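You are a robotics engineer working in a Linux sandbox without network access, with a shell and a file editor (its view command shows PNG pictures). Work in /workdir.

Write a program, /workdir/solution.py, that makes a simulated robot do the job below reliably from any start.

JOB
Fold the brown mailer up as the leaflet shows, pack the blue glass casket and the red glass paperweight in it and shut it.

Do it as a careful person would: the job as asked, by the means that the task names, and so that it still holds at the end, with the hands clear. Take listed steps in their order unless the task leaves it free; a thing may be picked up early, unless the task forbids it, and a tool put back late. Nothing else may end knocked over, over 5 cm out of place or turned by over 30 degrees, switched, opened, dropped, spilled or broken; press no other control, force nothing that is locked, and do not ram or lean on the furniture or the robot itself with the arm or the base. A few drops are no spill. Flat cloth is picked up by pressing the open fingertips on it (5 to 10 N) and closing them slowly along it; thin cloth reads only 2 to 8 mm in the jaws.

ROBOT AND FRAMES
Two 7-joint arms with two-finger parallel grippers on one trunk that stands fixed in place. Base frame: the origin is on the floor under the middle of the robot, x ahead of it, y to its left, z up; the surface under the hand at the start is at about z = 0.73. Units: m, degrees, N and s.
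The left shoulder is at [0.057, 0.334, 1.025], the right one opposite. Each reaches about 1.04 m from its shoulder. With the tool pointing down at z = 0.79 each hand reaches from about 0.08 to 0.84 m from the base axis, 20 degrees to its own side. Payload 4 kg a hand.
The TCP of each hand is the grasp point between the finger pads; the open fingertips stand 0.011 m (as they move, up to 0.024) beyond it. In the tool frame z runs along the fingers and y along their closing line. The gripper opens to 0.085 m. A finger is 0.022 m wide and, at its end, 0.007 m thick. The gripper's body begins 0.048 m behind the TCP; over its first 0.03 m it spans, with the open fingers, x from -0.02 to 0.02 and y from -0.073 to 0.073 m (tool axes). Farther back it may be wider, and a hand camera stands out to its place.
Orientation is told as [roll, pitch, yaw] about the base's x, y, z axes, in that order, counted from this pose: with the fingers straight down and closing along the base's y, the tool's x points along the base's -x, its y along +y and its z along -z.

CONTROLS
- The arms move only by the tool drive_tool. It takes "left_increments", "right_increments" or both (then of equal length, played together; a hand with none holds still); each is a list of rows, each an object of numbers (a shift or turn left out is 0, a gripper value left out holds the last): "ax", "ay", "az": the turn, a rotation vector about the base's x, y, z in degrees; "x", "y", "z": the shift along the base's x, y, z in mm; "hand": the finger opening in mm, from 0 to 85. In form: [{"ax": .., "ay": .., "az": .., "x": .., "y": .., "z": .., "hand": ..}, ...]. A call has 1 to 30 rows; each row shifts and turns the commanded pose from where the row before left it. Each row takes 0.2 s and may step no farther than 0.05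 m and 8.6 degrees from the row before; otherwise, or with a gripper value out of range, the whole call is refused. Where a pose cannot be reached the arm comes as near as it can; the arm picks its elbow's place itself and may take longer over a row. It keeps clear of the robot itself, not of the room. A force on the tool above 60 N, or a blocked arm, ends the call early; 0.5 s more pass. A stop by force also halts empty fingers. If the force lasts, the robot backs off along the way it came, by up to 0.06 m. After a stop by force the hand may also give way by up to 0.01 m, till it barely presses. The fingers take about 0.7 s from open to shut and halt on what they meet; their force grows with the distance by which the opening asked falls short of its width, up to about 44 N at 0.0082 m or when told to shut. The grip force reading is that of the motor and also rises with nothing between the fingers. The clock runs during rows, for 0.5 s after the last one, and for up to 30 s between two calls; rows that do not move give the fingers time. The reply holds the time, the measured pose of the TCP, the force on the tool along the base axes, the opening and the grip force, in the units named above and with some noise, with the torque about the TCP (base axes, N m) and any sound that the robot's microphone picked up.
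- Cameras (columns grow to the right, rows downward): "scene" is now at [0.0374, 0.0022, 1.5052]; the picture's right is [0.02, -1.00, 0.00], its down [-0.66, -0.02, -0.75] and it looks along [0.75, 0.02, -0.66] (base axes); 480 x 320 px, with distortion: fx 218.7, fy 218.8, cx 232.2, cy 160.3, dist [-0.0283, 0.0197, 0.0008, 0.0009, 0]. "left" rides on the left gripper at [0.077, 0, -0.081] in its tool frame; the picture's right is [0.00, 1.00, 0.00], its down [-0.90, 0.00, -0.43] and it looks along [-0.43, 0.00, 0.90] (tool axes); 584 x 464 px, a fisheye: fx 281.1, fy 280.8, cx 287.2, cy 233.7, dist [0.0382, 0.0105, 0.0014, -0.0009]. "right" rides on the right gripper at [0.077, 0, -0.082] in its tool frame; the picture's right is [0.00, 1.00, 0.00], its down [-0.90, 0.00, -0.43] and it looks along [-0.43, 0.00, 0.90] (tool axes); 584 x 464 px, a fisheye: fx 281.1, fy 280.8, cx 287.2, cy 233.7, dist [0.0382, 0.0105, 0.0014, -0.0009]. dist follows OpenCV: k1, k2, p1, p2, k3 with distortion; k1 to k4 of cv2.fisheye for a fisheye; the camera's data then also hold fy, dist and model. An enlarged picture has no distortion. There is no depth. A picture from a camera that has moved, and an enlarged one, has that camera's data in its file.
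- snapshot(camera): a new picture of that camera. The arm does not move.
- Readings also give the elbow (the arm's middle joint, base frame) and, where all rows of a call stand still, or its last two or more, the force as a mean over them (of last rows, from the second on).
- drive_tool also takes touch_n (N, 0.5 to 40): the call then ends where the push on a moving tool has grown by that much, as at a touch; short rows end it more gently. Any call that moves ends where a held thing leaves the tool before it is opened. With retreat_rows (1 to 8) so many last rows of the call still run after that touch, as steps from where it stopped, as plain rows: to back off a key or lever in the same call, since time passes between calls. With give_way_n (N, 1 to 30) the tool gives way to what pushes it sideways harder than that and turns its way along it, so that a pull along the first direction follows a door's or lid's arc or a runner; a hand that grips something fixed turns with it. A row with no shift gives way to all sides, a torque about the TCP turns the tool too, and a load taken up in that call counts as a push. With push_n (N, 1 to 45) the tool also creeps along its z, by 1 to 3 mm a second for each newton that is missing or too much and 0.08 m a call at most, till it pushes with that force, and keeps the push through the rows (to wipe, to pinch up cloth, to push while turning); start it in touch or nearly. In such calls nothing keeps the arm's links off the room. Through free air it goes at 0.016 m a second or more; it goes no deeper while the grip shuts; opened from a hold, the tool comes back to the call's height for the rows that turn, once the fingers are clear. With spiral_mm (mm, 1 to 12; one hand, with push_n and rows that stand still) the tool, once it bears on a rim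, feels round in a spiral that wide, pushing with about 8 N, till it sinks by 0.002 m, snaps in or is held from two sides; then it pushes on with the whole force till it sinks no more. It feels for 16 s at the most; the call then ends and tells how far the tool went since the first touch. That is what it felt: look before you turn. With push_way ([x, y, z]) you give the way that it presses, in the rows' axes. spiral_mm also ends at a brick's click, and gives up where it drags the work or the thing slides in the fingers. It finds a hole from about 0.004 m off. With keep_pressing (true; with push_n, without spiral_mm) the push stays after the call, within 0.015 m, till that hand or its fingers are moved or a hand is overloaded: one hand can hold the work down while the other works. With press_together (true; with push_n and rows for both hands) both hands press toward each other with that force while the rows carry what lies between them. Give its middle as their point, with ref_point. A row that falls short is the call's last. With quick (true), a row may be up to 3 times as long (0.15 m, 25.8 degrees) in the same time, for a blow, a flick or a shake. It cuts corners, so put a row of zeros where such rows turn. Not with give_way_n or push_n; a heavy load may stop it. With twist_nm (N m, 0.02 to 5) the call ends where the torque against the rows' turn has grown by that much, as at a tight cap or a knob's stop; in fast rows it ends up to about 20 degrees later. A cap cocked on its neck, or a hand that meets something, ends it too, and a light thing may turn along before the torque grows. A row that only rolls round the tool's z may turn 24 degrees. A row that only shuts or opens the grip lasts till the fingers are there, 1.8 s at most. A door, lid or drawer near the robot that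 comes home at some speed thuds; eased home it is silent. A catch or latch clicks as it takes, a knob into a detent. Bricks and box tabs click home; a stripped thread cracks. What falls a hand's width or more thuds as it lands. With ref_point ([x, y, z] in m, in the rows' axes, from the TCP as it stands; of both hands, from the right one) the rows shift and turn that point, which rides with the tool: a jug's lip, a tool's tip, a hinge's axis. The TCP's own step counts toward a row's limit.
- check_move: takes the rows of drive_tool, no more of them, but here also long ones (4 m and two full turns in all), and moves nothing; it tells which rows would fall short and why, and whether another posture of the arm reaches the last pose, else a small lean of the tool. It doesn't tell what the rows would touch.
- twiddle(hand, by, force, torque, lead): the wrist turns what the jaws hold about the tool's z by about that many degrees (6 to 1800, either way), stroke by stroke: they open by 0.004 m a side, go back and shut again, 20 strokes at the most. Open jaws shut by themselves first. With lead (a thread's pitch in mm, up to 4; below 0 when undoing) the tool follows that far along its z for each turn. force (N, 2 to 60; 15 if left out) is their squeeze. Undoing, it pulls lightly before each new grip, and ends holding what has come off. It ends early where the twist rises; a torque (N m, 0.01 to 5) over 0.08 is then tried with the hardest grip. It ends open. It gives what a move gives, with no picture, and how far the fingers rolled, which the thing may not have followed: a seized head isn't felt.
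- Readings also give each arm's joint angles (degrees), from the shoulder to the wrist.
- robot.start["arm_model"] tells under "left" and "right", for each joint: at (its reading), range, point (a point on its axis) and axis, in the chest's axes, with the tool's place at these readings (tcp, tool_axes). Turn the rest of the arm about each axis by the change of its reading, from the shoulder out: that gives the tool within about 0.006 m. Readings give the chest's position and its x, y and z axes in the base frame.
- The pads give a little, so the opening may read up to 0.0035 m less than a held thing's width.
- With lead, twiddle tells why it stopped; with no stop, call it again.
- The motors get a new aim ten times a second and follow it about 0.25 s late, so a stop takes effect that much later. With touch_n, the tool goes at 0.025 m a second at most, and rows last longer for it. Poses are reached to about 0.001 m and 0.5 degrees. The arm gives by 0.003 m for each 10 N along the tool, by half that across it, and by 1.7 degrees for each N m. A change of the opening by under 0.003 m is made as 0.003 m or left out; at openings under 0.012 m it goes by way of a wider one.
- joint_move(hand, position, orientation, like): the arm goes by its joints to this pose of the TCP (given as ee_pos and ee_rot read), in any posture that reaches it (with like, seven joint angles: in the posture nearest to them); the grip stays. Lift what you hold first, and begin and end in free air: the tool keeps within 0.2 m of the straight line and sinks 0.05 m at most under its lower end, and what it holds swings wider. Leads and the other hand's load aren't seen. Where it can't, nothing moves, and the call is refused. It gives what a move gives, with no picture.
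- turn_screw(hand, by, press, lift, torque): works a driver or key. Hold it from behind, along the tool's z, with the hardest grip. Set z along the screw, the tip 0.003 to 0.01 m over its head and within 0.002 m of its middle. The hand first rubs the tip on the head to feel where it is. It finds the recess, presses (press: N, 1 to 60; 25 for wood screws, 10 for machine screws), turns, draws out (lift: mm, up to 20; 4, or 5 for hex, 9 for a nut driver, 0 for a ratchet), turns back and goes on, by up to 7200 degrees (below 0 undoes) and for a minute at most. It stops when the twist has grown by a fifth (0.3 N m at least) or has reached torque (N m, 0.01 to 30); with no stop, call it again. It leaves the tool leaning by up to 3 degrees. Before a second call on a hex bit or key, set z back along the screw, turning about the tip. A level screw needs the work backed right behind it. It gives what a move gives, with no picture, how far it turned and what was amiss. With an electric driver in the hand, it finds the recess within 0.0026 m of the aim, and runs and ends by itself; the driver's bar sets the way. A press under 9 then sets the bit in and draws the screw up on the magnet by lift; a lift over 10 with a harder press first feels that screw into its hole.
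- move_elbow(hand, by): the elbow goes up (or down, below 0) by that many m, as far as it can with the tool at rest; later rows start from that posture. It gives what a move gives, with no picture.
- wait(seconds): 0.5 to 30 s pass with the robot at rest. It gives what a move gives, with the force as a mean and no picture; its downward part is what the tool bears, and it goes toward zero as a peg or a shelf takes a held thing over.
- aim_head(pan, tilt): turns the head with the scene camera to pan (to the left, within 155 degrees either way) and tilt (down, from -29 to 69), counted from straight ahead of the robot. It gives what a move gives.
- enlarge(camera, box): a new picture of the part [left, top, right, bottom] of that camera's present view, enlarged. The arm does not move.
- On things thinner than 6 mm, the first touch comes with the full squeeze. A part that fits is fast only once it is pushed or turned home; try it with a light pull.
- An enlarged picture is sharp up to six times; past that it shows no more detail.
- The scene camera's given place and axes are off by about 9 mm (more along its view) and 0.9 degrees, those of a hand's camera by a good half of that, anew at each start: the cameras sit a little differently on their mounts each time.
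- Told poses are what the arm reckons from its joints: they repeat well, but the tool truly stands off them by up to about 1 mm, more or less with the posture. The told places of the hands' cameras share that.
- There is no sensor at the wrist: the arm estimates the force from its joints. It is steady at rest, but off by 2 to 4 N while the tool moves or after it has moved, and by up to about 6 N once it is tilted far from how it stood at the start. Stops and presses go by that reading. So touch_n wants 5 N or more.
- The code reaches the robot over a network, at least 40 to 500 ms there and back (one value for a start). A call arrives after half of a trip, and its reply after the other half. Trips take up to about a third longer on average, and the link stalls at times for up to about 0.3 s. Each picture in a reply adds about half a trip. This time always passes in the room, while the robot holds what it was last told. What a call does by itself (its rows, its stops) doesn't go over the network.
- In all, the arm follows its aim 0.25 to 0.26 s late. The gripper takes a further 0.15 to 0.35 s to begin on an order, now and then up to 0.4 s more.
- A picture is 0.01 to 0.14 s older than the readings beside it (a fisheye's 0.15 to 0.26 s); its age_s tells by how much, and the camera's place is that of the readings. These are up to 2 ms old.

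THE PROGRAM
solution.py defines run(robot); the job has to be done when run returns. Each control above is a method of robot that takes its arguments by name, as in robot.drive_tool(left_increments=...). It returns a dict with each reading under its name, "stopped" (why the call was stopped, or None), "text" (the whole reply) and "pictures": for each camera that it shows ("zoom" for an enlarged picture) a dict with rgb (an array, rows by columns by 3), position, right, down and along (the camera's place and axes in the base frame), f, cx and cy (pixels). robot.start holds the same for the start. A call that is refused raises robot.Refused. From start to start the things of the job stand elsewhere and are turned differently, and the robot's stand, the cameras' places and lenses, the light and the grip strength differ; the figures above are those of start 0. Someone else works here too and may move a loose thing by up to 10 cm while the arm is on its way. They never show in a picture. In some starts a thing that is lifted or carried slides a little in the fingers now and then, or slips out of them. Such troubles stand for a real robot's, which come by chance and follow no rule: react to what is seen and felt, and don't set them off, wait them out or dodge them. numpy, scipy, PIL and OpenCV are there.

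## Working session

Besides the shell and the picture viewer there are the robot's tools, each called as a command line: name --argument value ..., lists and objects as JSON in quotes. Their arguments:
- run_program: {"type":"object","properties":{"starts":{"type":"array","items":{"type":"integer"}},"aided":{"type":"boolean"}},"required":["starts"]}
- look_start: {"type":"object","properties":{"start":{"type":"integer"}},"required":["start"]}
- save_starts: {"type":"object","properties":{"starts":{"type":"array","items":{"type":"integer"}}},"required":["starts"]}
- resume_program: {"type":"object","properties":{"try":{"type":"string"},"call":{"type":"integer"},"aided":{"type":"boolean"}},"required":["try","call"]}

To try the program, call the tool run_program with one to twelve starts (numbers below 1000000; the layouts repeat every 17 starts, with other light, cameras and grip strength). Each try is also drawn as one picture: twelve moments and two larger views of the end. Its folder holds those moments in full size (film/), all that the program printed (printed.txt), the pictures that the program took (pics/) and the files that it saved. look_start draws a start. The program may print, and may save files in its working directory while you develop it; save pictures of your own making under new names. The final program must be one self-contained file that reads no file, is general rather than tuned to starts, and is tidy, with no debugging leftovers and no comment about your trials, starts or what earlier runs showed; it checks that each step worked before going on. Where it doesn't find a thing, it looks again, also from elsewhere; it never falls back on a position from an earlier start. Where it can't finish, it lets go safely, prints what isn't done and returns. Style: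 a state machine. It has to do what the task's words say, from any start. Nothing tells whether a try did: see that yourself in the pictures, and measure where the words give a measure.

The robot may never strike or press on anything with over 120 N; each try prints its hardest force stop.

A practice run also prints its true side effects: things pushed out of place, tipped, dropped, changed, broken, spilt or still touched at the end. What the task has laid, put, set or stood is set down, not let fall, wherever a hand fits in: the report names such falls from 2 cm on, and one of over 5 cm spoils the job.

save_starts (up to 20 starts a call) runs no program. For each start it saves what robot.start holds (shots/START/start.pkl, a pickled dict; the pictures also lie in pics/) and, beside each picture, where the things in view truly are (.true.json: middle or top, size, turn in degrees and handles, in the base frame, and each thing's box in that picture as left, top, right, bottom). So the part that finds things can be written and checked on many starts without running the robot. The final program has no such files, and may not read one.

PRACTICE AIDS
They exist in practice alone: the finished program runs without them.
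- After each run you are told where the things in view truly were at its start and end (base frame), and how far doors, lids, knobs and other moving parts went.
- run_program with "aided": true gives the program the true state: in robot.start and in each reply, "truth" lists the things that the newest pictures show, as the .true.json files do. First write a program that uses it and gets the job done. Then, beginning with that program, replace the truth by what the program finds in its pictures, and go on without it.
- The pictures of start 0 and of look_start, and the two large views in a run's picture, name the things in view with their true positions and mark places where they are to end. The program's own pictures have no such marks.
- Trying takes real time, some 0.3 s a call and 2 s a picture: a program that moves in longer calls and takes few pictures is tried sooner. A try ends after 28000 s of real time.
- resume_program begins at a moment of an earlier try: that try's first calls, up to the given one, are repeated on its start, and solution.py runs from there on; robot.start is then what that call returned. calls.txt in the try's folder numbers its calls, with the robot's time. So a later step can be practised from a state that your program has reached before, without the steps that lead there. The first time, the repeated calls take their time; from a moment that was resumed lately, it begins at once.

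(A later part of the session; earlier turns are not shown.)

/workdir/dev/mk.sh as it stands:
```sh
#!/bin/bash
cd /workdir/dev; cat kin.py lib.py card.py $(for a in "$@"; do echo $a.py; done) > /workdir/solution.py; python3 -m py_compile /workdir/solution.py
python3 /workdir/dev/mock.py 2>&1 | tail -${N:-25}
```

```bash
cd /workdir; cat src/a_base.py src/b_view.py
```

```text
"""Fold a flat mailer into a box, pack two glass things in it and shut it.

Lengths are in mm and angles in degrees. The mailer's frame has its origin on the table under the middle
of the base panel, u toward the right side wall, v toward the lid and z up.
"""
import re
from collections import namedtuple

import cv2
import numpy as np
from scipy.optimize import least_squares
from scipy.spatial.transform import Rotation

TABLE_Z = 730.0
UP, DOWN = np.array([0, 0, 1.0]), np.array([0, 0, -1.0])
LEFT, RIGHT = -1, 1
FRONT, BACK = -1, 1
HAND = {LEFT: "left", RIGHT: "right"}
SUFFIX = {LEFT: "L", RIGHT: "R"}


class Setback(Exception):
    """A step did not go as it should."""


# ---------------------------------------------------------------- geometry

def cos_sin(angle):
    return np.cos(np.radians(angle)), np.sin(np.radians(angle))


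def wrap(angle):
    return (angle + 180) % 360 - 180


def unit(vector):
    vector = np.asarray(vector, float)
    return vector / (np.linalg.norm(vector, axis=-1, keepdims=True) + 1e-12)


def turned(vector):
    """Rotation matrix of a rotation vector given in degrees."""
    return cv2.Rodrigues(np.radians(np.asarray(vector, float)))[0]


def about_u(angle):
    return turned([angle, 0, 0])


def about_v(angle):
    return turned([0, angle, 0])


def about_z(angle):
    return turned([0, 0, angle])


def spaced(outline, gap):
    """Points along a closed outline, at most gap apart, and the direction of the outline at each."""
    points, ways = [], []
    for a, b in zip(outline, np.roll(outline, -1, 0)):
        count = int(np.ceil(np.linalg.norm(b - a) / gap))
        points += [a + (b - a) * (i + .5) / count for i in range(count)]
        ways += [unit(b - a)] * count
    return np.array(points), np.array(ways)


class Frame:
    """A place and a heading on the table."""

    def __init__(self, x, y, yaw):
        self.place = np.array([x, y, yaw], float)
        self.origin = np.array([x, y, TABLE_Z])
        self.axes = about_z(yaw)

    def to_world(self, points):
        return np.asarray(points, float) @ self.axes.T + self.origin

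    def from_world(self, points):
        return (np.asarray(points, float) - self.origin) @ self.axes


# ---------------------------------------------------------------- the mailer

CARD_THICKNESS = 3.0


class Panel:
    """A panel of the flat blank, hinged to its parent at a point and lying away from it in a direction."""

    def __init__(self, parent, hinge, away, outline):
        self.parent, self.away = parent, away
        self.hinge = np.r_[hinge, CARD_THICKNESS / 2]
        outline = np.array(outline, float)
        if cv2.contourArea(outline.astype(np.float32), oriented=True) < 0:
            outline = outline[::-1]
        self.corners = np.c_[outline, np.full(len(outline), CARD_THICKNESS / 2)]
        self.rim, self.along = spaced(self.corners, 6)
        self.outward = np.cross(self.along, UP)


def cut_panels():
    def symmetric(half):
        return half + [(-u, v) for u, v in half[::-1]]

    panels = {
        "base": Panel(None, (0, 0), None, symmetric([(88.3, -56.5), (88.3, 56.5)])),
        "front": Panel("base", (0, -56.5), (0, -1),
                       symmetric([(3, -114), (9, -118), (11, -124.5), (85, -124.5), (85, -56.5)])),
        "back": Panel("base", (0, 56.5), (0, 1), symmetric([(85, 56.5), (85, 124.6)])),
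        "lid": Panel("back", (0, 124.6), (0, 1), symmetric([(77, 124.6), (77, 234.4)])),
        "tuck": Panel("lid", (0, 234.4), (0, 1),
                      symmetric([(72, 234.4), (72, 273), (69, 284), (61, 292), (50, 295)])),
    }
    ear = [(85, 58.8), (133, 58.8), (137, 63), (137, 106), (113, 120), (85, 121.5)]
    wing = [(77, 127), (89, 127.5), (100, 131), (113, 141), (125, 155), (135, 172), (135, 207), (77, 227)]
    outer = [(88.3, -56.5), (96, -58), (156.3, -58), (156.3, 58), (96, 58), (88.3, 56.5)]
    top = [(156.3, -54), (163, -54), (163, 54), (156.3, 54)]
    inner = [(163, 53.5), (229, 51), (229, 41), (231.5, 39), (231.5, 21), (229, 19)]
    inner += [(u, -v) for u, v in inner[::-1]]
    for side, x in SUFFIX.items():
        for name, parent, hinge, outline in (
                ("back ear", "back", 85, ear), ("front ear", "front", 85, [(u, -v) for u, v in ear]),
                ("wing", "lid", 77, wing), ("outer", "base", 88.3, outer),
                ("top", "outer" + x, 156.3, top), ("inner", "top" + x, 163, inner)):
            panels[name + x] = Panel(parent, (side * hinge, 0), (side, 0), [(side * u, v) for u, v in outline])
    return panels


PANELS = cut_panels()
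WALL = {FRONT: "front", BACK: "back"}


def folded(angles):
    """For each panel, the rotation and shift that take it from the flat blank to its place at these folds."""
    places = {"base": (np.eye(3), np.zeros(3))}
    for name, panel in PANELS.items():
        if panel.parent:
            fold = turned(np.array([panel.away[1], -panel.away[0], 0.0]) * angles.get(name, 0))
            axes, shift = places[panel.parent]
            places[name] = axes @ fold, axes @ (panel.hinge - fold @ panel.hinge) + shift
    return places


def on_panel(name, point, angles):
    """Where a point of the flat panel comes to lie, and the panel's axes there."""
    axes, shift = folded(angles)[name]
    return axes @ np.asarray(point, float) + shift, axes


RIM = np.vstack([panel.rim for panel in PANELS.values()])
RIM_ALONG = np.vstack([panel.along for panel in PANELS.values()])
RIM_OUTWARD = np.vstack([panel.outward for panel in PANELS.values()])
RIM_PANEL = np.concatenate([[i] * len(panel.rim) for i, panel in enumerate(PANELS.values())])


def rim_at(frame, angles, offset=0.0):
    """The rim points of all panels in the base frame; offset moves them within the flat blank first."""
    axes, shifts = (np.array(x)[RIM_PANEL] for x in zip(*folded(angles).values()))
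    return frame.to_world(np.einsum("nij,nj->ni", axes, RIM + offset) + shifts)


# ---------------------------------------------------------------- pictures

class View:
    """A picture with its camera, and where it shows card and where bare table."""

    def __init__(self, camera, picture, mounts):
        self.camera, self.mounts = camera, mounts
        self.position = np.array(picture["position"]) * 1000
        self.axes = np.array([picture["right"], picture["down"], picture["along"]])
        self.focus = np.array([picture["f"], picture.get("fy", picture["f"])])
        self.centre = np.array([picture["cx"], picture["cy"]])
        self.model, self.dist = picture.get("model"), picture.get("dist")
        self.rgb = cv2.GaussianBlur(picture["rgb"].astype(np.float32), (0, 0), .8)
        self.light = np.log(self.rgb + 4)
        red, blue = self.light[..., 0] - self.light[..., 1], self.light[..., 2] - self.light[..., 1]
        self.lit = self.rgb.max(2) > 28
        green = (red < -.09) & (red > -.4) & (blue < .03) & (self.rgb[..., 1] > 40)
        cast = (np.median(red[green]), np.median(blue[green])) if green.mean() > .02 else (-.18, -.16)
        self.red, self.blue = red - cast[0], blue - cast[1]
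        self.table = self.lit & (abs(self.red) < .15) & (abs(self.blue) < .11)
        self.card = self.lit & (self.red > .22) & (self.red < .9) & (self.blue < -.03)
        self.vote = self.card.astype(np.float32) - self.table

    def project(self, points):
        """Pixels of points in the base frame."""
        mount = self.mounts[self.camera]
        d = (points - self.position) @ (turned(mount[3:]) @ self.axes).T + mount[:3]
        radius = np.hypot(d[..., 0], d[..., 1]) + 1e-9
        if self.model == "fisheye":
            angle = np.minimum(np.arctan2(radius, d[..., 2]), 1.5)
            xy = d[..., :2] * (angle * np.polyval([*self.dist[::-1], 1], angle ** 2) / radius)[..., None]
        else:
            xy = d[..., :2] / np.maximum(d[..., 2:], radius[..., None] / 2)
            if self.dist is not None:
                k1, k2, p1, p2, k3 = self.dist
                x, y, r2 = xy[..., 0], xy[..., 1], (xy ** 2).sum(-1)
                skew = np.stack([2 * p1 * x * y + p2 * (r2 + 2 * x * x), p1 * (r2 + 2 * y * y) + 2 * p2 * x * y], -1)
                xy = xy * np.polyval([k3, k2, k1, 1], r2)[..., None] + skew
        return xy * self.focus + self.centre

    @staticmethod
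    def sample(image, pixels):
        pixels = pixels.astype(np.float32)
        return cv2.remap(image.astype(np.float32), pixels[..., 0], pixels[..., 1], cv2.INTER_LINEAR)

    def silhouette(self, frame, angles):
        mask = np.zeros(self.card.shape, np.uint8)
        for face in (-1, 1):
            pixels = self.project(rim_at(frame, angles, UP * face * CARD_THICKNESS / 2))
            for i in range(len(PANELS)):
                cv2.fillPoly(mask, [np.round(pixels[RIM_PANEL == i] * 16).astype(np.int32)], 1, shift=4)
        return mask

    def overlap(self, frame, angles):
        """Card less bare table inside the mailer's silhouette, in square mm at the mailer's distance."""
        scale = np.linalg.norm(frame.origin - self.position) / self.focus[0]
        return float(self.vote[self.silhouette(frame, angles) > 0].sum()) * scale ** 2

    def rim_pixels(self, frame, angles):
        """For each rim point: its pixel, the outward normal there and half the rim's width in pixels."""
        pixels = self.project(rim_at(frame, angles))
        along, outward, across = (self.project(rim_at(frame, angles, way)) - pixels
                                  for way in (RIM_ALONG, RIM_OUTWARD, UP * CARD_THICKNESS / 2))
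        normals = unit(along[:, ::-1] * [1, -1])
        normals *= np.where((normals * outward).sum(1) < 0, -1, 1)[:, None]
        return pixels, normals, abs((normals * across).sum(1))

    def edges(self, frame, angles, reach):
        """Match the silhouette to card-against-table edges within reach pixels.

        Gives the matched rim points, their normals, where along these they were seen, and how many other
        points of the silhouette the picture contradicts.
        """
        pixels, normals, half = self.rim_pixels(frame, angles)
        pixels = pixels + normals * half[:, None]
        mask = self.silhouette(frame, angles)
        free = self.sample(mask, pixels[:, None] + normals[:, None] * np.array([2.5, 5])[:, None]).max(1) < .2
        steps = np.arange(-reach - 3, reach + 3.1, .5)
        line = pixels[:, None] + normals[:, None] * steps[:, None]
        red, card, table = (self.sample(image, line) for image in (self.red - .2, self.card, self.table))
        crossing = (red[:, 6:-7] > 0) & (red[:, 7:-6] <= 0) & (card[:, 2:-11] > .5) & (table[:, 12:-1] > .5)
        best = np.where(crossing, abs(steps[6:-7]), np.inf).argmin(1)
        found = free & crossing.any(1)
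        i = np.flatnonzero(found)
        before, after = red[i, best[i] + 6], red[i, best[i] + 7]
        offset = steps[best[i] + 6] + .5 * before / (before - after) - half[i]
        middle = len(steps) // 2
        wrong = free & ~found & ((table[:, middle - 5] > .5) & (table[:, middle] > .5) | (card[:, middle + 6] > .5))
        return i, normals[i], (pixels[i] * normals[i]).sum(1) + offset, int(wrong.sum())


def fit_mailer(views, frame, angles, free=(), calibrate=False):
    """Fit the mailer's place, the named folds and, if asked, the cameras' mounts to the pictures' edges.

    Gives the frame, the folds, the number of edge points that agree and their share of all that tell.
    """
    cameras = sorted({view.camera for view in views}) if calibrate else []
    mounts = views[0].mounts
    prior = np.r_[frame.place, [angles.get(name, 0) for name in free], np.zeros(6 * len(cameras))]
    spread = np.r_[20, 20, 5, [15] * len(free), [6, 6, 6, .6, .6, .6] * len(cameras)]

    def unpack(x):
        mounts.update(zip(cameras, x[3 + len(free):].reshape(-1, 6).copy()))
        return Frame(*x[:3]), {**angles, **dict(zip(free, x[3:]))}

    def misfit(x):
        rim = rim_at(*unpack(x))
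        errors = [(view.project(rim[i]) * normals).sum(1) - seen for view, (i, normals, seen, _) in zip(views, matches)]
        return np.concatenate(errors + [(x - prior) / spread])

    x = np.r_[prior[:3 + len(free)], np.ravel([mounts[camera] for camera in cameras])]
    for reach in (18, 12, 8, 5, 3) if calibrate else (9, 5, 3):
        matches = [view.edges(*unpack(x), reach) for view in views]
        x = least_squares(misfit, x, loss="cauchy", f_scale=reach / 4, x_scale=spread, max_nfev=8).x
    errors = misfit(x)[:-len(x)]
    agree = int((abs(errors) < 2).sum())
    return *unpack(x), agree, agree / (len(errors) + sum(match[3] for match in matches) + 1)


class TableMap:
    """A picture laid out on a level plane, as a grid over the base frame's x and y."""

    def __init__(self, view, cell, height=0.0, corner=(150, -650), size=(1000, 1450)):
        self.view, self.cell, self.corner = view, cell, np.array(corner, float)
        self.x, self.y = np.mgrid[0:size[0]:cell, 0:size[1]:cell] + self.corner[:, None, None]
        self.pixels = view.project(np.dstack([self.x, self.y, np.full(self.x.shape, TABLE_Z + height)]))

    def of(self, image):
        return self.view.sample(image, self.pixels)


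def find_blank(view):
    """The frame at which the flat blank, with bare table around it, best matches the picture."""
    plan, half = TableMap(view, 8), 42
    vote = cv2.copyMakeBorder(plan.of(view.vote), *[half] * 4, cv2.BORDER_CONSTANT)
    results = []
    for yaw in range(-180, 180, 4):
        mask = np.zeros((2 * half + 1,) * 2, np.uint8)
        for panel in PANELS.values():
            cells = (panel.corners @ about_z(yaw).T)[:, 1::-1] / plan.cell + half
            cv2.fillPoly(mask, [np.round(cells * 16).astype(np.int32)], 1, shift=4)
        ring = cv2.dilate(mask, np.ones((7, 7), np.uint8)) - mask
        pattern = (mask / mask.sum() - ring / ring.sum()).astype(np.float32)
        _, score, _, (column, row) = cv2.minMaxLoc(cv2.matchTemplate(vote, pattern, cv2.TM_CCORR))
        results.append((score, plan.x[row, column], plan.y[row, column], yaw))
    score, *place = max(results)
    return Frame(*place) if score > 1 else None
```

```bash
cd /workdir; cat src/c_rig.py src/d_eyes.py
```

```text
# ---------------------------------------------------------------- arms and hands

SHOULDER = {LEFT: np.array([57, 334, 1025.0]), RIGHT: np.array([57, -334, 1025.0])}
HOME = {LEFT: (400, 540, 1000), RIGHT: (380, -400, 1000)}
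HOME_JOINTS = {LEFT: [-30, 20, 0, 90, 0, 70, 0], RIGHT: [10, 20, 0, 90, 0, 70, 0]}
TOOL_AT_REST = np.diag([-1.0, 1, -1])
TIP_TO_WRIST, WRIST_REACH = 333, 690


def tip_length(opening):
    """How far the fingertips stand beyond the TCP; they swing on links as the gripper closes."""
    return 11 + np.sqrt(57.1 ** 2 - (opening / 2 - 5.5) ** 2) - np.sqrt(57.1 ** 2 - 37 ** 2)


def tool_axes(fingers, camera):
    """Tool axes with the fingers pointing one way and the camera's side facing as near as may be another."""
    z = unit(fingers)
    x = unit(np.asarray(camera) - z * (z @ camera))
    return np.c_[x, np.cross(z, x), z]


def leaning(azimuth, lean, camera):
    """Tool axes of a hand that points down with its wrist leaning toward an azimuth."""
    return tool_axes(about_z(azimuth) @ about_v(lean) @ DOWN, camera)


def mirrored(side, axes):
    """The right hand's axes as they are, or mirrored for the left hand."""
    return np.diag([side, 1, 1]) @ axes @ np.diag([1, side, 1])


def corner_drop(axes):
    """How far the lowest corner of the closed fingertips lies below their middle."""
    return 11 * abs(axes[2, 0]) + 7 * abs(axes[2, 1])


def reaching(side, point, beyond=TIP_TO_WRIST, least=0):
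    """The most upright direction of the fingers from which the arm reaches a point in the base frame."""
    inward = unit((SHOULDER[side] - point) * [1, 1, 0])
    for lean in range(least, 60, 2):
        c, s = cos_sin(lean)
        fingers = DOWN * c - inward * s
        if np.linalg.norm(point - fingers * beyond - SHOULDER[side]) < WRIST_REACH:
            break
    return fingers


class Pose(namedtuple("Pose", "tip axes opening", defaults=[0])):
    """The point between the fingertips, the tool's axes and the opening, in the mailer's frame."""

    def moved(self, *shift):
        return self._replace(tip=np.add(self.tip, shift))

    def backed(self, distance):
        return self._replace(tip=self.tip - self.axes[:, 2] * distance)

    def opened(self, opening):
        return self._replace(opening=opening)


class Arm:
    """Kinematics of one arm in the base frame."""

    def __init__(self, start, side):
        model, chest = start["arm_model"][HAND[side]], np.array(start["chest axes"])
        self.at, self.limits = np.array(model["at"]), np.array(model["range"]).T + [[2], [-2]]
        self.points = (model["point"] @ chest + start["chest position"]) * 1000
        self.pivots = unit(model["axis"] @ chest)
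        self.tcp = (model["tcp"] @ chest + start["chest position"]) * 1000
        self.axes = Rotation.from_matrix((model["tool_axes"] @ chest).T).as_matrix()

    def forward(self, joints):
        turn, shift, points, pivots = np.eye(3), np.zeros(3), [], []
        for point, pivot, angle in zip(self.points, self.pivots, joints - self.at):
            points.append(turn @ point + shift)
            pivots.append(turn @ pivot)
            step = turned(pivot * angle)
            turn, shift = turn @ step, shift + turn @ (point - step @ point)
        return turn @ self.tcp + shift, turn @ self.axes, np.array(points), np.array(pivots)

    def solve(self, joints, tcp, axes):
        """Joint angles for a pose, found from the given ones; the last joint may wind without end."""
        joints, (low, high) = np.array(joints, float), self.limits.copy()
        low[6], high[6] = -720, 720
        for _ in range(60):
            now, now_axes, points, pivots = self.forward(joints)
            error = np.r_[(tcp - now) / 300, Rotation.from_matrix(axes @ now_axes.T).as_rotvec()]
            if np.linalg.norm(error) < 2e-3:
                break
            jacobian = np.r_[np.cross(pivots, now - points).T / 300, pivots.T]
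            inverse = jacobian.T @ np.linalg.inv(jacobian @ jacobian.T + 1e-3 * np.eye(6))
            ease = -np.sign(joints) * np.maximum(0, abs(joints) - high + 12) * [0, .5, 0, 0, .5, .5, 0]
            ease[2] = -.02 * joints[2]
            step = np.degrees(inverse @ error) + (np.eye(7) - inverse @ jacobian) @ ease
            joints = np.clip(joints + step * min(1, 15 / (abs(step).max() + 1e-9)), low, high)
        return joints


class Rig:
    """Both hands, moved through poses that are given in the mailer's frame."""

    def __init__(self, robot):
        self.robot, self.reading = robot, robot.start
        self.arms = {side: Arm(robot.start, side) for side in HAND}
        self.frame = Frame(0, 0, 0)
        self.aim = {side: self.tcp(side) for side in HAND}
        self.asked = {side: self.width(side) for side in HAND}
        self.clicks = 0

    def call(self, control, **arguments):
        reply = getattr(self.robot, control)(**arguments)
        if "left_ee_pos" in reply:
            self.reading = reply
        self.clicks += sum(line.count("click") for line in reply["text"].splitlines() if "heard" in line)
        return reply

    def read(self, side, name):
        return np.array(self.reading[f"{HAND[side]}_{name}"])

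    def width(self, side):
        return float(self.read(side, "gripper_width")) * 1000

    def force(self, side):
        return self.read(side, "ft_force") @ self.frame.axes

    def tcp(self, side):
        turn = Rotation.from_euler("xyz", self.read(side, "ee_rot"), degrees=True)
        return self.read(side, "ee_pos") * 1000, turn.as_matrix() @ TOOL_AT_REST

    def pose_of(self, tcp, axes, opening):
        return Pose(self.frame.from_world(tcp + axes[:, 2] * tip_length(opening)), self.frame.axes.T @ axes, opening)

    def tcp_of(self, pose):
        axes = self.frame.axes @ pose.axes
        return self.frame.to_world(pose.tip) - axes[:, 2] * tip_length(pose.opening), axes

    def pose(self, side):
        return self.pose_of(*self.tcp(side), max(self.asked[side], 0))

    def sync(self, *sides):
        """Count further moves from where the hands really are."""
        self.aim.update({side: self.tcp(side) for side in sides})

    def wait(self, seconds):
        self.call("wait", seconds=seconds)

    def rows(self, paths, step, turn):
        """Rows for drive_tool along the paths, and for each row the index of the pose that it heads for."""
        rows, heading = {side: [] for side in paths}, []
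        for i, poses in enumerate(zip(*paths.values())):
            legs = {}
            for side, pose in zip(paths, poses):
                (tcp, axes), (new_tcp, new_axes) = self.aim[side], self.tcp_of(pose)
                legs[side] = np.r_[new_tcp - tcp, Rotation.from_matrix(new_axes @ axes.T).as_rotvec(degrees=True)]
                self.aim[side] = new_tcp, new_axes
            count = max(int(max(np.linalg.norm(leg[:3]) / step, np.linalg.norm(leg[3:]) / turn)) + 1
                        for leg in legs.values())
            heading += [i] * count
            for side, pose in zip(paths, poses):
                row = dict(zip(("x", "y", "z", "ax", "ay", "az"), (legs[side] / count).tolist()))
                if abs(pose.opening - self.asked[side]) > .5:
                    row["hand"] = self.asked[side] = float(np.clip(pose.opening, 0, 85))
                rows[side] += [row] * count
        return rows, heading

    def move_both(self, paths, step=20, turn=7, carrying=False, **options):
        """Drive hands along paths of equal length. Tells whether a touch that was asked for ended the move."""
        for _ in range(8):
            rows, heading = self.rows(paths, step, turn)
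            for first in range(0, len(heading), 30):
                batch = {f"{HAND[side]}_increments": rows[side][first:first + 30] for side in paths}
                reply = self.call("drive_tool", **batch, **options)
                if reply["stopped"] or "out of reach" in reply["text"]:
                    break
            else:
                return False
            self.sync(*paths)
            self.asked.update(dict.fromkeys(paths, -1))
            reason = str(reply["stopped"] or "a pose is out of reach")
            row = re.search(r"row (\d+)", reason)
            if "left the tool" in reason and row and not carrying:
                paths = {side: path[heading[first + int(row.group(1)) - 1]:] for side, path in paths.items()}
            elif "changed by" in reason and "touch_n" in options:
                return True
            else:
                break
        raise Setback(reason)

    def move(self, side, path, step=20, **options):
        return self.move_both({side: list(path)}, step, **options)

    def route(self, side, goal):
        """The straight way to a pose, rolling the hand the way round that keeps its last joint in range."""
        (tcp, axes), (new_tcp, new_axes) = self.aim[side], self.tcp_of(goal)
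        swing = unit(np.cross(axes[:, 2], new_axes[:, 2])) * np.degrees(
            np.arccos(np.clip(axes[:, 2] @ new_axes[:, 2], -1, 1)))
        rest = (turned(swing) @ axes).T @ new_axes
        roll = np.degrees(np.arctan2(rest[1, 0], rest[0, 0]))

        def way(roll):
            return [(tcp + (new_tcp - tcp) * t, turned(swing * t) @ axes @ about_z(roll * t))
                    for t in np.arange(1, 9) / 8]

        def winding(roll):
            joints = self.read(side, "joint angles")
            for target in way(roll):
                joints = self.arms[side].solve(joints, *target)
            return abs(joints[6])

        if winding(roll) > 150:
            roll = min(roll, roll - 360 * np.sign(roll), key=winding)
        return [self.pose_of(*target, goal.opening) for target in way(roll)]

    def fly_both(self, goals, **options):
        """Go through free air."""
        self.sync(*goals)
        self.move_both({side: self.route(side, goal) for side, goal in goals.items()}, 45, 8.4, **options)

    def fly(self, side, goal, **options):
        self.fly_both({side: goal}, **options)

    def home(self, side):
        """Go by the joints to a place beside the work, in a posture that leaves the view free."""
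        if np.linalg.norm(self.tcp(side)[0] - HOME[side]) > 10:
            reply = self.call("joint_move", hand=HAND[side], position=[x / 1000 for x in HOME[side]],
                              orientation=[0, 0, 180], like=HOME_JOINTS[side])
            if reply["stopped"]:
                raise Setback(reply["stopped"])
        self.sync(side)

    def rise(self, side, height=260):
        """Go straight up, clear of the mailer."""
        self.sync(side)
        pose = self.pose(side)
        if pose.tip[2] < height - 20:
            self.move(side, [pose.moved(0, 0, height - pose.tip[2])], 45)

    def press(self, side, force, rows, shift=(0, 0), keep=True):
        """Push down with a force, shifting sideways in the first three rows."""
        x, y, _ = (self.frame.axes @ np.r_[shift, 0] / 3).tolist()
        increments = {f"{HAND[side]}_increments": [{"x": x, "y": y}] * 3 + [{"x": 0}] * (rows - 3)}
        self.call("drive_tool", **increments, push_n=force, push_way=[0, 0, -1], keep_pressing=keep)
        self.sync(side)

    def stop_pressing(self, side):
        self.sync(side)
        pose = self.pose(side)
        self.move(side, [pose.moved(0, 0, 30)], 11)
        self.sync(side)


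# ---------------------------------------------------------------- looking

Thing = namedtuple("Thing", "name width length height")
CASKET = Thing("blue glass casket", 54, 86, 24)
PAPERWEIGHT = Thing("red glass paperweight", 53, 60, 21)
BOARD_HEIGHT = 10.0


def coloured(view, thing):
    """Where a picture shows the thing's glass."""
    if thing is CASKET:
        return view.lit & (view.blue - view.red > .35) & (view.blue > .05)
    return view.lit & (view.red > .85) & (view.blue > 0)


def work_top(plan):
    """The cells of a map that belong to the green table, with all that lies on it."""
    bare = cv2.morphologyEx((plan.of(plan.view.table) > .5).astype(np.uint8), cv2.MORPH_OPEN, np.ones((5, 5)))
    count, labels, stats, _ = cv2.connectedComponentsWithStats(bare)
    if count < 2:
        raise Setback("the table is not in view")
    large = 1 + np.flatnonzero(stats[1:, cv2.CC_STAT_AREA] > .25 * stats[1:, cv2.CC_STAT_AREA].max())
    hull = cv2.convexHull(cv2.findNonZero(np.isin(labels, large).astype(np.uint8)))
    return cv2.fillConvexPoly(np.zeros_like(bare), hull, 1) > 0


def spot_thing(view, thing):
    """Roughly where the thing's colour lies on the green table, or None."""
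    plan = TableMap(view, 4, BOARD_HEIGHT + thing.height)
    mask = ((plan.of(coloured(view, thing)) > .3) & work_top(TableMap(view, 4))).astype(np.uint8)
    count, labels, stats, _ = cv2.connectedComponentsWithStats(cv2.dilate(mask, np.ones((7, 7))))
    if count < 2:
        return None
    cells = (labels == 1 + stats[1:, cv2.CC_STAT_AREA].argmax()) & (mask > 0)
    return np.array([plan.x[cells].mean(), plan.y[cells].mean()]) if cells.sum() > 12 else None


def fit_thing(view, thing, origin, axes):
    """Find the thing's white rim and its glass in a plane, around the plane's origin.

    Gives the match's score, the middle of the thing's top and the direction across its width.
    """
    half, size = 110, 52
    a, b = np.mgrid[-half:half + 1, -half:half + 1]
    pixels = view.project(origin + a[..., None] * axes[:, 0] + b[..., None] * axes[:, 1])
    white, glass = view.sample(view.light.min(2), pixels), view.sample(coloured(view, thing), pixels)
    a, b = np.mgrid[-size:size + 1, -size:size + 1]
    results = []
    for yaw in range(0, 180, 2):
        c, s = cos_sin(yaw)
        depth = np.minimum(thing.width / 2 - abs(a * c + b * s), thing.length / 2 - abs(b * c - a * s))
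        rim, inside, outside, core = (np.float32(band / band.sum()) for band in (
            np.clip(1.7 - abs(depth - 1.3), 0, 1), (depth > 4) & (depth < 7), (depth > -4) & (depth < -1.5), depth > 3))
        contrast = cv2.matchTemplate(white, rim - (inside + outside) / 2, cv2.TM_CCORR)
        share = cv2.matchTemplate(glass, core, cv2.TM_CCORR)
        _, score, _, (column, row) = cv2.minMaxLoc(contrast * (share > max(.25, .8 * share.max())))
        results.append((score, row + size - half, column + size - half, yaw))
    score, a, b, yaw = max(results)
    return score, origin + axes[:, :2] @ [a, b], axes[:, :2] @ cos_sin(yaw)


class Eyes:
    """The three cameras, and what they have shown of the mailer's place and folds."""

    def __init__(self, rig):
        self.rig = rig
        self.mounts = {camera: np.zeros(6) for camera in ("scene", *HAND.values())}
        self.angles = {}
        self.wide = None

    def overview(self):
        self.wide = View("scene", self.rig.call("snapshot", camera="scene")["pictures"]["scene"], self.mounts)
        return self.wide

    def close_up(self, points=None):
        """An enlarged scene picture of some points, or of the mailer."""
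        pixels = self.wide.project(rim_at(self.rig.frame, self.angles) if points is None else points)
        rows, columns = self.wide.card.shape
        half = np.array([1.5, 1]) * min(rows / 2 - 1, (np.ptp(pixels, axis=0) / [3, 2]).max() + 14)
        middle = np.clip((pixels.min(0) + pixels.max(0)) / 2, half, [columns, rows] - half)
        reply = self.rig.call("enlarge", camera="scene", box=[int(x) for x in np.r_[middle - half, middle + half]])
        return View("scene", reply["pictures"]["zoom"], self.mounts)

    def hand_view(self, side):
        self.rig.wait(.5)
        return View(HAND[side], self.rig.call("snapshot", camera=HAND[side])["pictures"][HAND[side]], self.mounts)

    def view_from_above(self, side, point, spin=0, distance=250, least=8):
        """Bring a hand's camera over a point in the base frame, turned by spin from facing away from the robot."""
        fingers = reaching(side, point, distance + TIP_TO_WRIST, least)
        axes = tool_axes(fingers, about_z(spin) @ unit((point - SHOULDER[side]) * [1, 1, 0]))
        tcp = point - fingers * distance - axes[:, 0] * 60
        self.rig.fly(side, self.rig.pose_of(tcp, axes, self.rig.asked[side]))
        return self.hand_view(side)

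    def calibrate(self):
        """Find the flat blank and use its outline, seen from several sides, to correct the cameras' mounts."""
        rig, frame = self.rig, None
        for pan, tilt in ((8, 52), (30, 52), (-15, 52), (8, 40)):
            rig.call("aim_head", pan=pan, tilt=tilt)
            frame = find_blank(self.overview())
            if frame is not None:
                break
        else:
            raise Setback("the flat mailer is not in view")
        rig.frame, views = frame, []
        for side in HAND:
            for spin, v in ((-75, 20), (75, 100)):
                views.append(self.view_from_above(side, frame.to_world([0, v, 0]), spin, 270))
            rig.home(side)
        frame = find_blank(views[0]) or frame
        rig.frame = fit_mailer(views + [self.overview()], frame, {}, calibrate=True)[0]
        views.append(self.close_up())
        rig.frame = fit_mailer(views, rig.frame, {}, calibrate=True)[0]
        for view in views:
            points, _, _, wrong = view.edges(rig.frame, {}, 2)
            if len(points) < 60 or wrong > .15 * len(points):
                raise Setback("the pictures of the mailer do not agree")

    def search(self, views):
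        """Find the mailer again by its silhouette when it is no longer where it was."""
        def score(place):
            return sum(view.overlap(Frame(*place), self.angles) for view in views)

        grid = np.mgrid[-120:121:40, -120:121:40, 0:1].reshape(3, -1).T
        place = max(self.rig.frame.place + grid, key=score)
        for step in (24, 12, 6, 3):
            for _ in range(8):
                nearby = [place] + [place + way * [step, step, step / 3] for way in np.r_[np.eye(3), -np.eye(3)]]
                place = max(nearby, key=score)
                if place is nearby[0]:
                    break
        return Frame(*place)

    def settle(self, views):
        """Update the mailer's place and folds from pictures."""
        fit = fit_mailer(views, self.rig.frame, self.angles, tuple(self.angles))
        if fit[2] < 40 or fit[3] < .8:
            views = views + [self.overview()]
            again = fit_mailer(views, self.search(views), self.angles, tuple(self.angles))
            fit = max(fit, again, key=lambda fit: fit[3] * min(fit[2], 40))
        if fit[2] < 20 or fit[3] < .5:
            raise Setback("the mailer is not where it is looked for")
        self.rig.frame, self.angles = fit[:2]

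    def track(self, *sides):
        self.settle([self.hand_view(side) for side in sides] + [self.close_up()])

    def measure(self, views, **spans):
        """Find folds anew, each within a span of angles, and give them."""
        for name, (low, high) in spans.items():
            self.angles[name] = max(range(low, high + 1, 4), key=lambda angle: sum(
                view.overlap(self.rig.frame, {**self.angles, name: angle}) for view in views))
        self.settle(views)
        return self.angles


class Layout:
    """The free part of the table around the flat blank, from the scene camera."""

    def __init__(self, view, frame):
        self.plan = plan = TableMap(view, 5)
        blank = cv2.dilate(np.uint8(plan.of(view.silhouette(frame, {})) > 0), np.ones((5, 5))) > 0
        bare = cv2.morphologyEx(np.uint8(plan.of(view.table) > .5), cv2.MORPH_OPEN, np.ones((5, 5))) > 0
        columns = bare.any(0) & (abs(plan.y[0] - frame.place[1]) < 400)
        self.edge = np.percentile(plan.x[bare.argmax(0)[columns], 0], 35)
        taken = np.uint8(~bare & ~blank & (plan.x > self.edge + 25))
        taken = cv2.morphologyEx(taken, cv2.MORPH_OPEN, np.ones((7, 7)))
        self.room = cv2.distanceTransform(1 - taken, cv2.DIST_L2, 5) * plan.cell

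    def crowding(self, place, outline, margin):
        """By how much the outline, laid at a place, comes nearer than margin to other things."""
        cells = (Frame(*place).to_world(outline)[:, :2] - self.plan.corner) / self.plan.cell
        rows, columns = np.clip(cells.round().astype(int), 0, np.array(self.room.shape) - 1).T
        return np.maximum(0, margin - self.room[rows, columns]).max()

    def unfitness(self, place):
        """Zero where the blank can be folded: square to the robot, within reach and with room for the hands."""
        x, y, yaw = place
        sides = np.array([(u * side, v, 0) for u in (245, 260) for v in range(-80, 81, 20) for side in HAND])
        return (self.crowding(place, np.r_[RIM, sides], 12) * 3 + 3 * max(0, self.edge + 45 - x)
                + max(0, 430 - x, x - 520) + max(0, 170 - y, y - 250) + 5 * max(0, abs(wrap(yaw + 90)) - 4))

    def best_place(self):
        def cost(place):
            nearby = [place + shift for shift in ((10, 10, 0), (-10, -10, 0), (10, -10, 0), (-10, 10, 0))]
            return sum(map(self.unfitness, nearby)) + .1 * np.linalg.norm(place[:2] - [480, 200])

        return min(np.mgrid[400:601:10, 150:351:10, -90:-89].reshape(3, -1).T, key=cost)

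    def way(self, start, goal):
        """Places from start to goal, turning about the blank's middle and swerving round other things."""
        middle = np.array([0, 60, 0])
        a, b = (Frame(*place).to_world(middle)[:2] for place in (start, goal))
        turn = wrap(goal[2] - start[2])

        def path(swerve):
            places = []
            for t in np.linspace(0, 1, 21):
                yaw = start[2] + turn * t
                centre = a + (b - a) * t + swerve * min(1, 5 * t, 5 - 5 * t)
                places.append(np.r_[centre - (about_z(yaw) @ middle)[:2], yaw])
            return places

        def cost(swerve):
            return .1 * np.linalg.norm(swerve) + sum(
                self.crowding(place, RIM[::2], 25) + max(0, self.edge + 110 - Frame(*place).to_world(middle)[0])
                for place in path(swerve))

        return path(min(np.mgrid[-60:61:20, -60:121:20].reshape(2, -1).T, key=cost))
```

```bash
cd /workdir; cat src/e_poses.py; cat src/z_dev.py src/mk.sh
```

```text
# ---------------------------------------------------------------- hand poses at the mailer

ERECTED = {"front": 89, "back": 89, **{name + x: angle for x in "LR" for name, angle in (
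    ("front ear", 90), ("back ear", 90), ("outer", 90), ("top", 92), ("inner", 88))}}


def against(name, point, angles, axes):
    """Closed fingertips against the outer face of a panel, at a point of the flat blank."""
    spot, panel = on_panel(name, [*point, 0], angles)
    tip = spot + axes[:, :2] @ ([10, 5] * np.tanh(-5 * panel[:, 2] @ axes[:, :2]))
    return Pose(np.r_[tip[:2], max(tip[2], corner_drop(axes) + 1)], axes)


class Flap:
    """Poses in which the narrow side of the closed fingers lifts a flap that lies on the table."""

    def __init__(self, hinge, away, length, camera):
        self.hinge, self.away = np.r_[hinge, 0.0], np.r_[away, 0.0]
        self.length, self.camera = length, camera

    def nose(self, out, height, lean=0):
        """The fingers' leading corner this far out from the hinge and this high, leaning over the flap."""
        c, s = cos_sin(lean)
        return Pose(self.hinge + self.away * (out + 11 * c) + UP * (height + 11 * s),
                    tool_axes(self.away * s + DOWN * c, self.away * self.camera))

    def at(self, angle, bite, lap=0, lean=0):
        """The flap held at an angle; the fingers press in by bite and reach below its edge by lap."""
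        c, s = cos_sin(angle)
        if angle <= 90:
            return self.nose(self.length * c + 1.5 * s - bite * c ** .5, self.length * s - .5 - lap, lean)
        return self.nose((self.length - lap) * c + 1.5 * s, (self.length - lap) * s + 1.5 - 1.5 * c, lean)


def corner_cage(place, corner, side, heading):
    """Closed fingertips on the table in a notch between an ear and a side wall of the blank lying at a place."""
    frame = Frame(*place)
    half = (11, 7) if heading % 180 == 0 else (7, 11)
    point = frame.to_world([corner[0] * (139 + half[0]), corner[1] * (60 + half[1]), 0])
    axes = tool_axes(reaching(side, point), about_z(place[2] + heading)[:, 0])
    return point + UP * (corner_drop(axes) - .3), axes


def wing_pinch(back, wing, out, opening):
    """The left wing between the fingers, whose tips are this far out from its crease."""
    tip, panel = on_panel("wingL", [-77 - out, 188, 1.5], {"back": back, "wingL": wing})
    return Pose(tip, tool_axes(panel[:, 0], panel[:, 1]), opening)


def behind_back_wall(angle):
    def blend(values):
        return np.interp(angle, [45, 70, 95, 120, 150], values)

    axes = leaning(blend([168, 162, 160, 163, 170]), blend([64, 61, 58, 52, 48]), UP)
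    return against("back", (-62, blend([122, 118, 114, 112, 110])), {"back": angle}, axes)


def behind_ear(side, end, angle):
    def blend(back, front):
        return np.interp(angle, [0, 45, 90, 150], back if end == BACK else front)

    name = f"{WALL[end]} ear{SUFFIX[side]}"
    axes = leaning(blend([160, 172, 188, 198], [186, 182, 178, 174]), blend([57, 57, 60, 62], [57] * 4), [0, 1, 0])
    point = side * (85 + blend([36, 36, 36, 38], [38, 36, 33, 36])), end * 83
    return against(name, point, {WALL[end]: 86, name: angle}, mirrored(-side, axes))


def behind_wall(end, angle):
    """The right hand behind the front wall, or behind the root of the wing that the back wall carries."""
    if end == BACK:
        return against("wingR", (97, 160), {"back": angle}, mirrored(LEFT, leaning(165, 55, [0, 1, 0])))
    return against("front", (68, -98.5), {"front": angle}, mirrored(LEFT, leaning(190, 57, [0, 1, 0])))


def side_folds(side, outer, top, inner):
    return {"outer" + SUFFIX[side]: outer, "top" + SUFFIX[side]: top, "inner" + SUFFIX[side]: inner}


def under_side(side, outer, bend, lap, lean):
    """The fingers lifting a side flap by its edge; bend is shared by the two creases of the wall's top."""
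    name, angles = "inner" + SUFFIX[side], side_folds(side, outer, bend / 2, bend / 2)
    axes = mirrored(side, about_u(8 * outer / 90) @ leaning(0, lean, [1, 0, 0]))
    if outer + bend + lean > 95:
        return against(name, (side * (229 - lap), 0), angles, axes)
    return Pose(on_panel(name, [side * 229, 0, 0], angles)[0] + axes[:, 2] * lap + axes[:, 0] * 9, axes)


def on_ridge(side, outer, top, lean, depth):
    """The fingertips on the crease between a side wall's top and its inner wall."""
    axes = mirrored(side, about_u(8) @ leaning(0, lean, [1, 0, 0]))
    ridge, _ = on_panel("inner" + SUFFIX[side], [side * 163, 0, 0], side_folds(side, outer, top, 27))
    return Pose(ridge + axes[:, 2] * depth + axes[:, 0] * 2, axes)


def astride_side(side, outer, top, inner, out, lean, opening=None):
    """One finger on the inner wall, this far from its crease; the other on the outer wall unless opened wider."""
    spot, _ = on_panel("inner" + SUFFIX[side], [side * (163 + out), 0, 0], side_folds(side, outer, top, inner))
    axes = about_v(side * lean) @ about_u(22) @ tool_axes(DOWN, [0, 1, 0])
    across = axes[:, 1] * np.sign(axes[0, 1]) * side
    if opening is None:
        opening = (89.8 - side * spot[0]) / abs(across[0])
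    return Pose(spot + across * opening / 2 + [0, 2, 4], axes, opening)


def wall_pinch(side, opening):
    return Pose(np.array([side * 85.0, -24, 48]), about_u(20) @ tool_axes(DOWN, [0, -1, 0]), opening)


def tuck_pinch(angle, opening):
    """The tuck's right corner between the fingers."""
    tip, panel = on_panel("tuck", [42, 262.4, 1.5], {**ERECTED, "tuck": angle})
    c, s = cos_sin(55)
    return Pose(tip, tool_axes(panel @ [-s, -c, 0], panel @ [c, -s, 0]), opening)


def behind_wing(side, angle):
    name = "wing" + SUFFIX[side]
    axes = mirrored(-side, leaning(np.interp(angle, [0, 45, 90, 150], [160, 172, 188, 200]), 72, [0, 1, 0]))
    return against(name, (side * 117, 176.6), {**ERECTED, name: angle}, axes)


def astride_lid(lid, tuck, out, lean=0, opening=None):
    """One finger on the tuck, this far from its crease; the other on the lid unless opened wider."""
    angles = {**ERECTED, "lid": lid + 1, "tuck": tuck}
    spot, _ = on_panel("tuck", [0, 234.4 + out, 0], angles)
    across = np.r_[0, cos_sin(lean)]
    if opening is None:
        point, panel = on_panel("lid", [0, 180, 0], angles)
        opening = (point - spot) @ panel[:, 2] / (across @ panel[:, 2])
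    return Pose(spot + across * opening / 2, about_u(lean) @ tool_axes(DOWN, [-1, 0, 0]), opening)


def on_lid(lid, lean=0, opening=76):
    """One finger on the lid, the other clear in front of the box."""
    spot, _ = on_panel("lid", [0, 189.4, 0], {**ERECTED, "lid": lid + 1})
    return Pose(spot - np.r_[0, cos_sin(lean)] * opening / 2, about_u(lean) @ tool_axes(DOWN, [-1, 0, 0]), opening)



# ================= development hooks
import pickle, sys, os
np.set_printoptions(precision=1, suppress=True, linewidth=200)
LOG = open('log.txt', 'w')
def say(*a): print(*a, file=LOG, flush=True)
TRUTH, FRESH, NPIC = {}, {}, [0]
_N = {'front wall': 'front', 'back wall': 'back', 'lid': 'lid', 'tuck flap': 'tuck'}
for _s, _x in (('left', 'L'), ('right', 'R')):
    for _a, _b in (('back ear', 'back ear'), ('front ear', 'front ear'), ('lid wing', 'wing'), ('outer wall', 'outer'), ('wall top', 'top'), ('inner wall', 'inner')): _N[_s + ' ' + _a] = _b + _x
def _short(n): return ''.join(w[0] for w in n[:-1].split()) + n[-1] if n[-1] in 'LR' else n[:2]
def _tang(T): return {_N[n]: t['now'] for n, t in T.items() if n in _N and 'now' in t}
def _fmt(a): return ' '.join('%s=%.0f' % (_short(n), v) for n, v in sorted(a.items()) if abs(v) > .5)
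def _tplace():
    m = TRUTH.get('brown mailer'); return None if m is None else np.r_[np.array(m['centre'][:2]) * 1000, m['yaw']]
def _caller():
    f = sys._getframe(2); out = []
    while f:
        if isinstance(f.f_locals.get('self'), Job) and f.f_code.co_name not in ('approach', '<listcomp>'): out.append('%s:%d' % (f.f_code.co_name, f.f_lineno))
        f = f.f_back
    return out[0] if out else ''
_call = Rig.call; _last = [{}]
def call(self, control, **a):
    r = _call(self, control, **a); FRESH.clear()
    for t in r.get('truth') or []: n = t['name'].replace('brown mailer ', ''); TRUTH[n] = FRESH[n] = t
    if control in ('drive_tool', 'joint_move') or control == 'wait' and a['seconds'] > .6:
        o = '  %-18s %4.0f' % (_caller(), r['time_s'])
        for s in HAND:
            if HAND[s] + '_increments' in a or a.get('hand') == HAND[s]:
                o += ' %s%s F%s w%.0f e%.1f q7=%.0f' % (HAND[s][0], self.pose_of(*self.tcp(s), self.width(s)).tip.round().astype(int), self.force(s).round().astype(int), self.width(s), np.linalg.norm(self.tcp(s)[0] - self.aim[s][0]), self.read(s, 'joint angles')[6])
        A = _tang(FRESH); ch = {n: v for n, v in A.items() if abs(v - _last[0].get(n, 0)) > 1.5}; _last[0].update(ch)
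        o += ' ' + ' '.join('%s=%.0f' % (_short(n), v) for n, v in sorted(ch.items()))
        if r['stopped']: o += ' STOP ' + str(r['stopped'])[:90]
        o += ''.join(' ' + l[:150] for l in r['text'].split('\n') if 'heard' in l or 'out of reach' in l or 'stops so far' in l)
        say(re.sub(r'(?<=\S) +', ' ', o).replace('[ ', '['))
    return r
Rig.call = call
_vinit = View.__init__
def vinit(self, camera, picture, mounts): _vinit(self, camera, picture, mounts); self.raw = picture; self.truth = dict(FRESH)
View.__init__ = vinit
def _dump(eyes, views, tag, **k):
    NPIC[0] += 1
    pickle.dump(dict(views=[(v.camera, {**v.raw, 'rgb': cv2.imencode('.png', v.raw['rgb'])[1]}) for v in views], mounts=eyes.mounts, place=eyes.rig.frame.place, angles=dict(eyes.angles), tang=_tang(TRUTH), tplace=_tplace(), truth=dict(TRUTH), tag=tag, wide={k: v for k, v in eyes.wide.raw.items() if k != 'rgb'}, **k), open('v%03d.pkl' % NPIC[0], 'wb'))
_settle = Eyes.settle; _fit = fit_mailer; _q = [0]
def fit_mailer(*a, **k): r = _fit(*a, **k); _q[0] = r[2:]; return r
def settle(self, views):
    _dump(self, views, _caller()); before = self.rig.frame.place
    try: _settle(self, views)
    finally:
        tp = _tplace(); A = _tang(TRUTH)
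        say('SEE %d %s at %s moved %s err %s n=%d q=%.2f' % (NPIC[0], _caller(), self.rig.frame.place, self.rig.frame.place - before, None if tp is None else self.rig.frame.place - tp, *_q[0]), ' '.join('%s=%.0f/%.0f' % (_short(n), v, A.get(n, -99)) for n, v in sorted(self.angles.items()) if n not in A or abs(v - A[n]) > 2.5))
Eyes.settle = settle
_cal = Eyes.calibrate
def calibrate(self):
    _cal(self); tp = _tplace(); say('CAL', self.rig.frame.place, None if tp is None else self.rig.frame.place - tp, _q[0], *self.mounts.values())
Eyes.calibrate = calibrate
_ft = fit_thing
def fit_thing(view, thing, origin, axes):
    r = _ft(view, thing, origin, axes); t = TRUTH.get(thing.name); _dump(JOB[0].eyes, [view], 'thing', thing=tuple(thing), origin=origin, axes=axes)
    say('THING', NPIC[0], thing.name, '%.2f' % r[0], r[1], *([] if t is None else [r[1] - np.array(t['centre']) * 1000, round((np.degrees(np.arctan2(r[2][1], r[2][0])) - t['yaw'] - (90 if thing is PAPERWEIGHT else 0) + 90) % 180 - 90)])); return r
JOB = []
def _wrap_state(name):
    f = getattr(Job, name)
    def g(self):
        JOB[:] = [self]; r = self.rig
        pickle.dump(dict(state=name, mounts=self.eyes.mounts, angles=self.eyes.angles, place=r.frame.place, asked=r.asked, holder=self.holder, layout=self.layout and dict(edge=self.layout.edge, room=self.layout.room.astype(np.float16)), wide=self.eyes.wide and self.eyes.wide.raw, model=MODEL[0], calls=CALLS[0]), open('state_%03d_%s.pkl' % (CALLS[0], name), 'wb'))
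        say('STATE', name, 'call', CALLS[0])
        if name == STOP_AT: return None
        try: return f(self)
        except Exception as e: say('FAIL', name, repr(e)[:300]); raise
    setattr(Job, name, g)
CALLS, MODEL = [0], [None]
_call2 = Rig.call
def call2(self, control, **a): r = _call2(self, control, **a); CALLS[0] += 1; return r
Rig.call = call2
for _n in set(re.findall(r'return "([a-z_]+)"', SOURCE)) | {'survey'}:
    if hasattr(Job, _n): _wrap_state(_n)
_run = run
def run(robot):
    global FIRST_STATE
    if RESUME:
        S = pickle.load(open(RESUME, 'rb')); CALLS[0] = S['calls']; MODEL[0] = S['model']; robot.start.update({k: v for k, v in S['model'].items() if k not in robot.start})
        _init = Job.__init__
        def init(self, robot):
            _init(self, robot); self.eyes.mounts.update(S['mounts']); self.eyes.angles = S['angles']; self.rig.frame = Frame(*S['place']); self.rig.asked = S['asked']; self.holder = S['holder']
            self.eyes.wide = View('scene', S['wide'], self.eyes.mounts)
            self.layout = Layout.__new__(Layout); self.layout.edge = S['layout']['edge']; self.layout.room = S['layout']['room'].astype(np.float32); self.layout.plan = TableMap(self.eyes.wide, 5)
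            for k, v in S.get('extra', {}).items(): setattr(self, k, v)
        Job.__init__ = init; Job.survey = lambda self: S['state']
    else: MODEL[0] = {k: robot.start[k] for k in ('arm_model', 'chest axes', 'chest position')}
    _run(robot)
#!/bin/bash
# mk.sh [final] ; env RESUME=state pkl, STOP=state
cd /workdir/src; cat [a-f]_*.py > /workdir/solution.py
if [ "$1" != final ]; then python3 - <<P
import re
s=open('/workdir/solution.py').read()
open('/workdir/solution.py','a').write("\nSOURCE=%r; STOP_AT=%r; RESUME=%r\n"%(' '.join(re.findall(r'return "[a-z_]+"',s)),"$STOP","$RESUME")+open('z_dev.py').read()+open('/workdir/src/$EXTRA').read() if "$EXTRA" else "\nSOURCE=%r; STOP_AT=%r; RESUME=%r\n"%(' '.join(re.findall(r'return "[a-z_]+"',s)),"$STOP","$RESUME")+open('z_dev.py').read())
P
fi
python3 -m py_compile /workdir/solution.py && echo built
```

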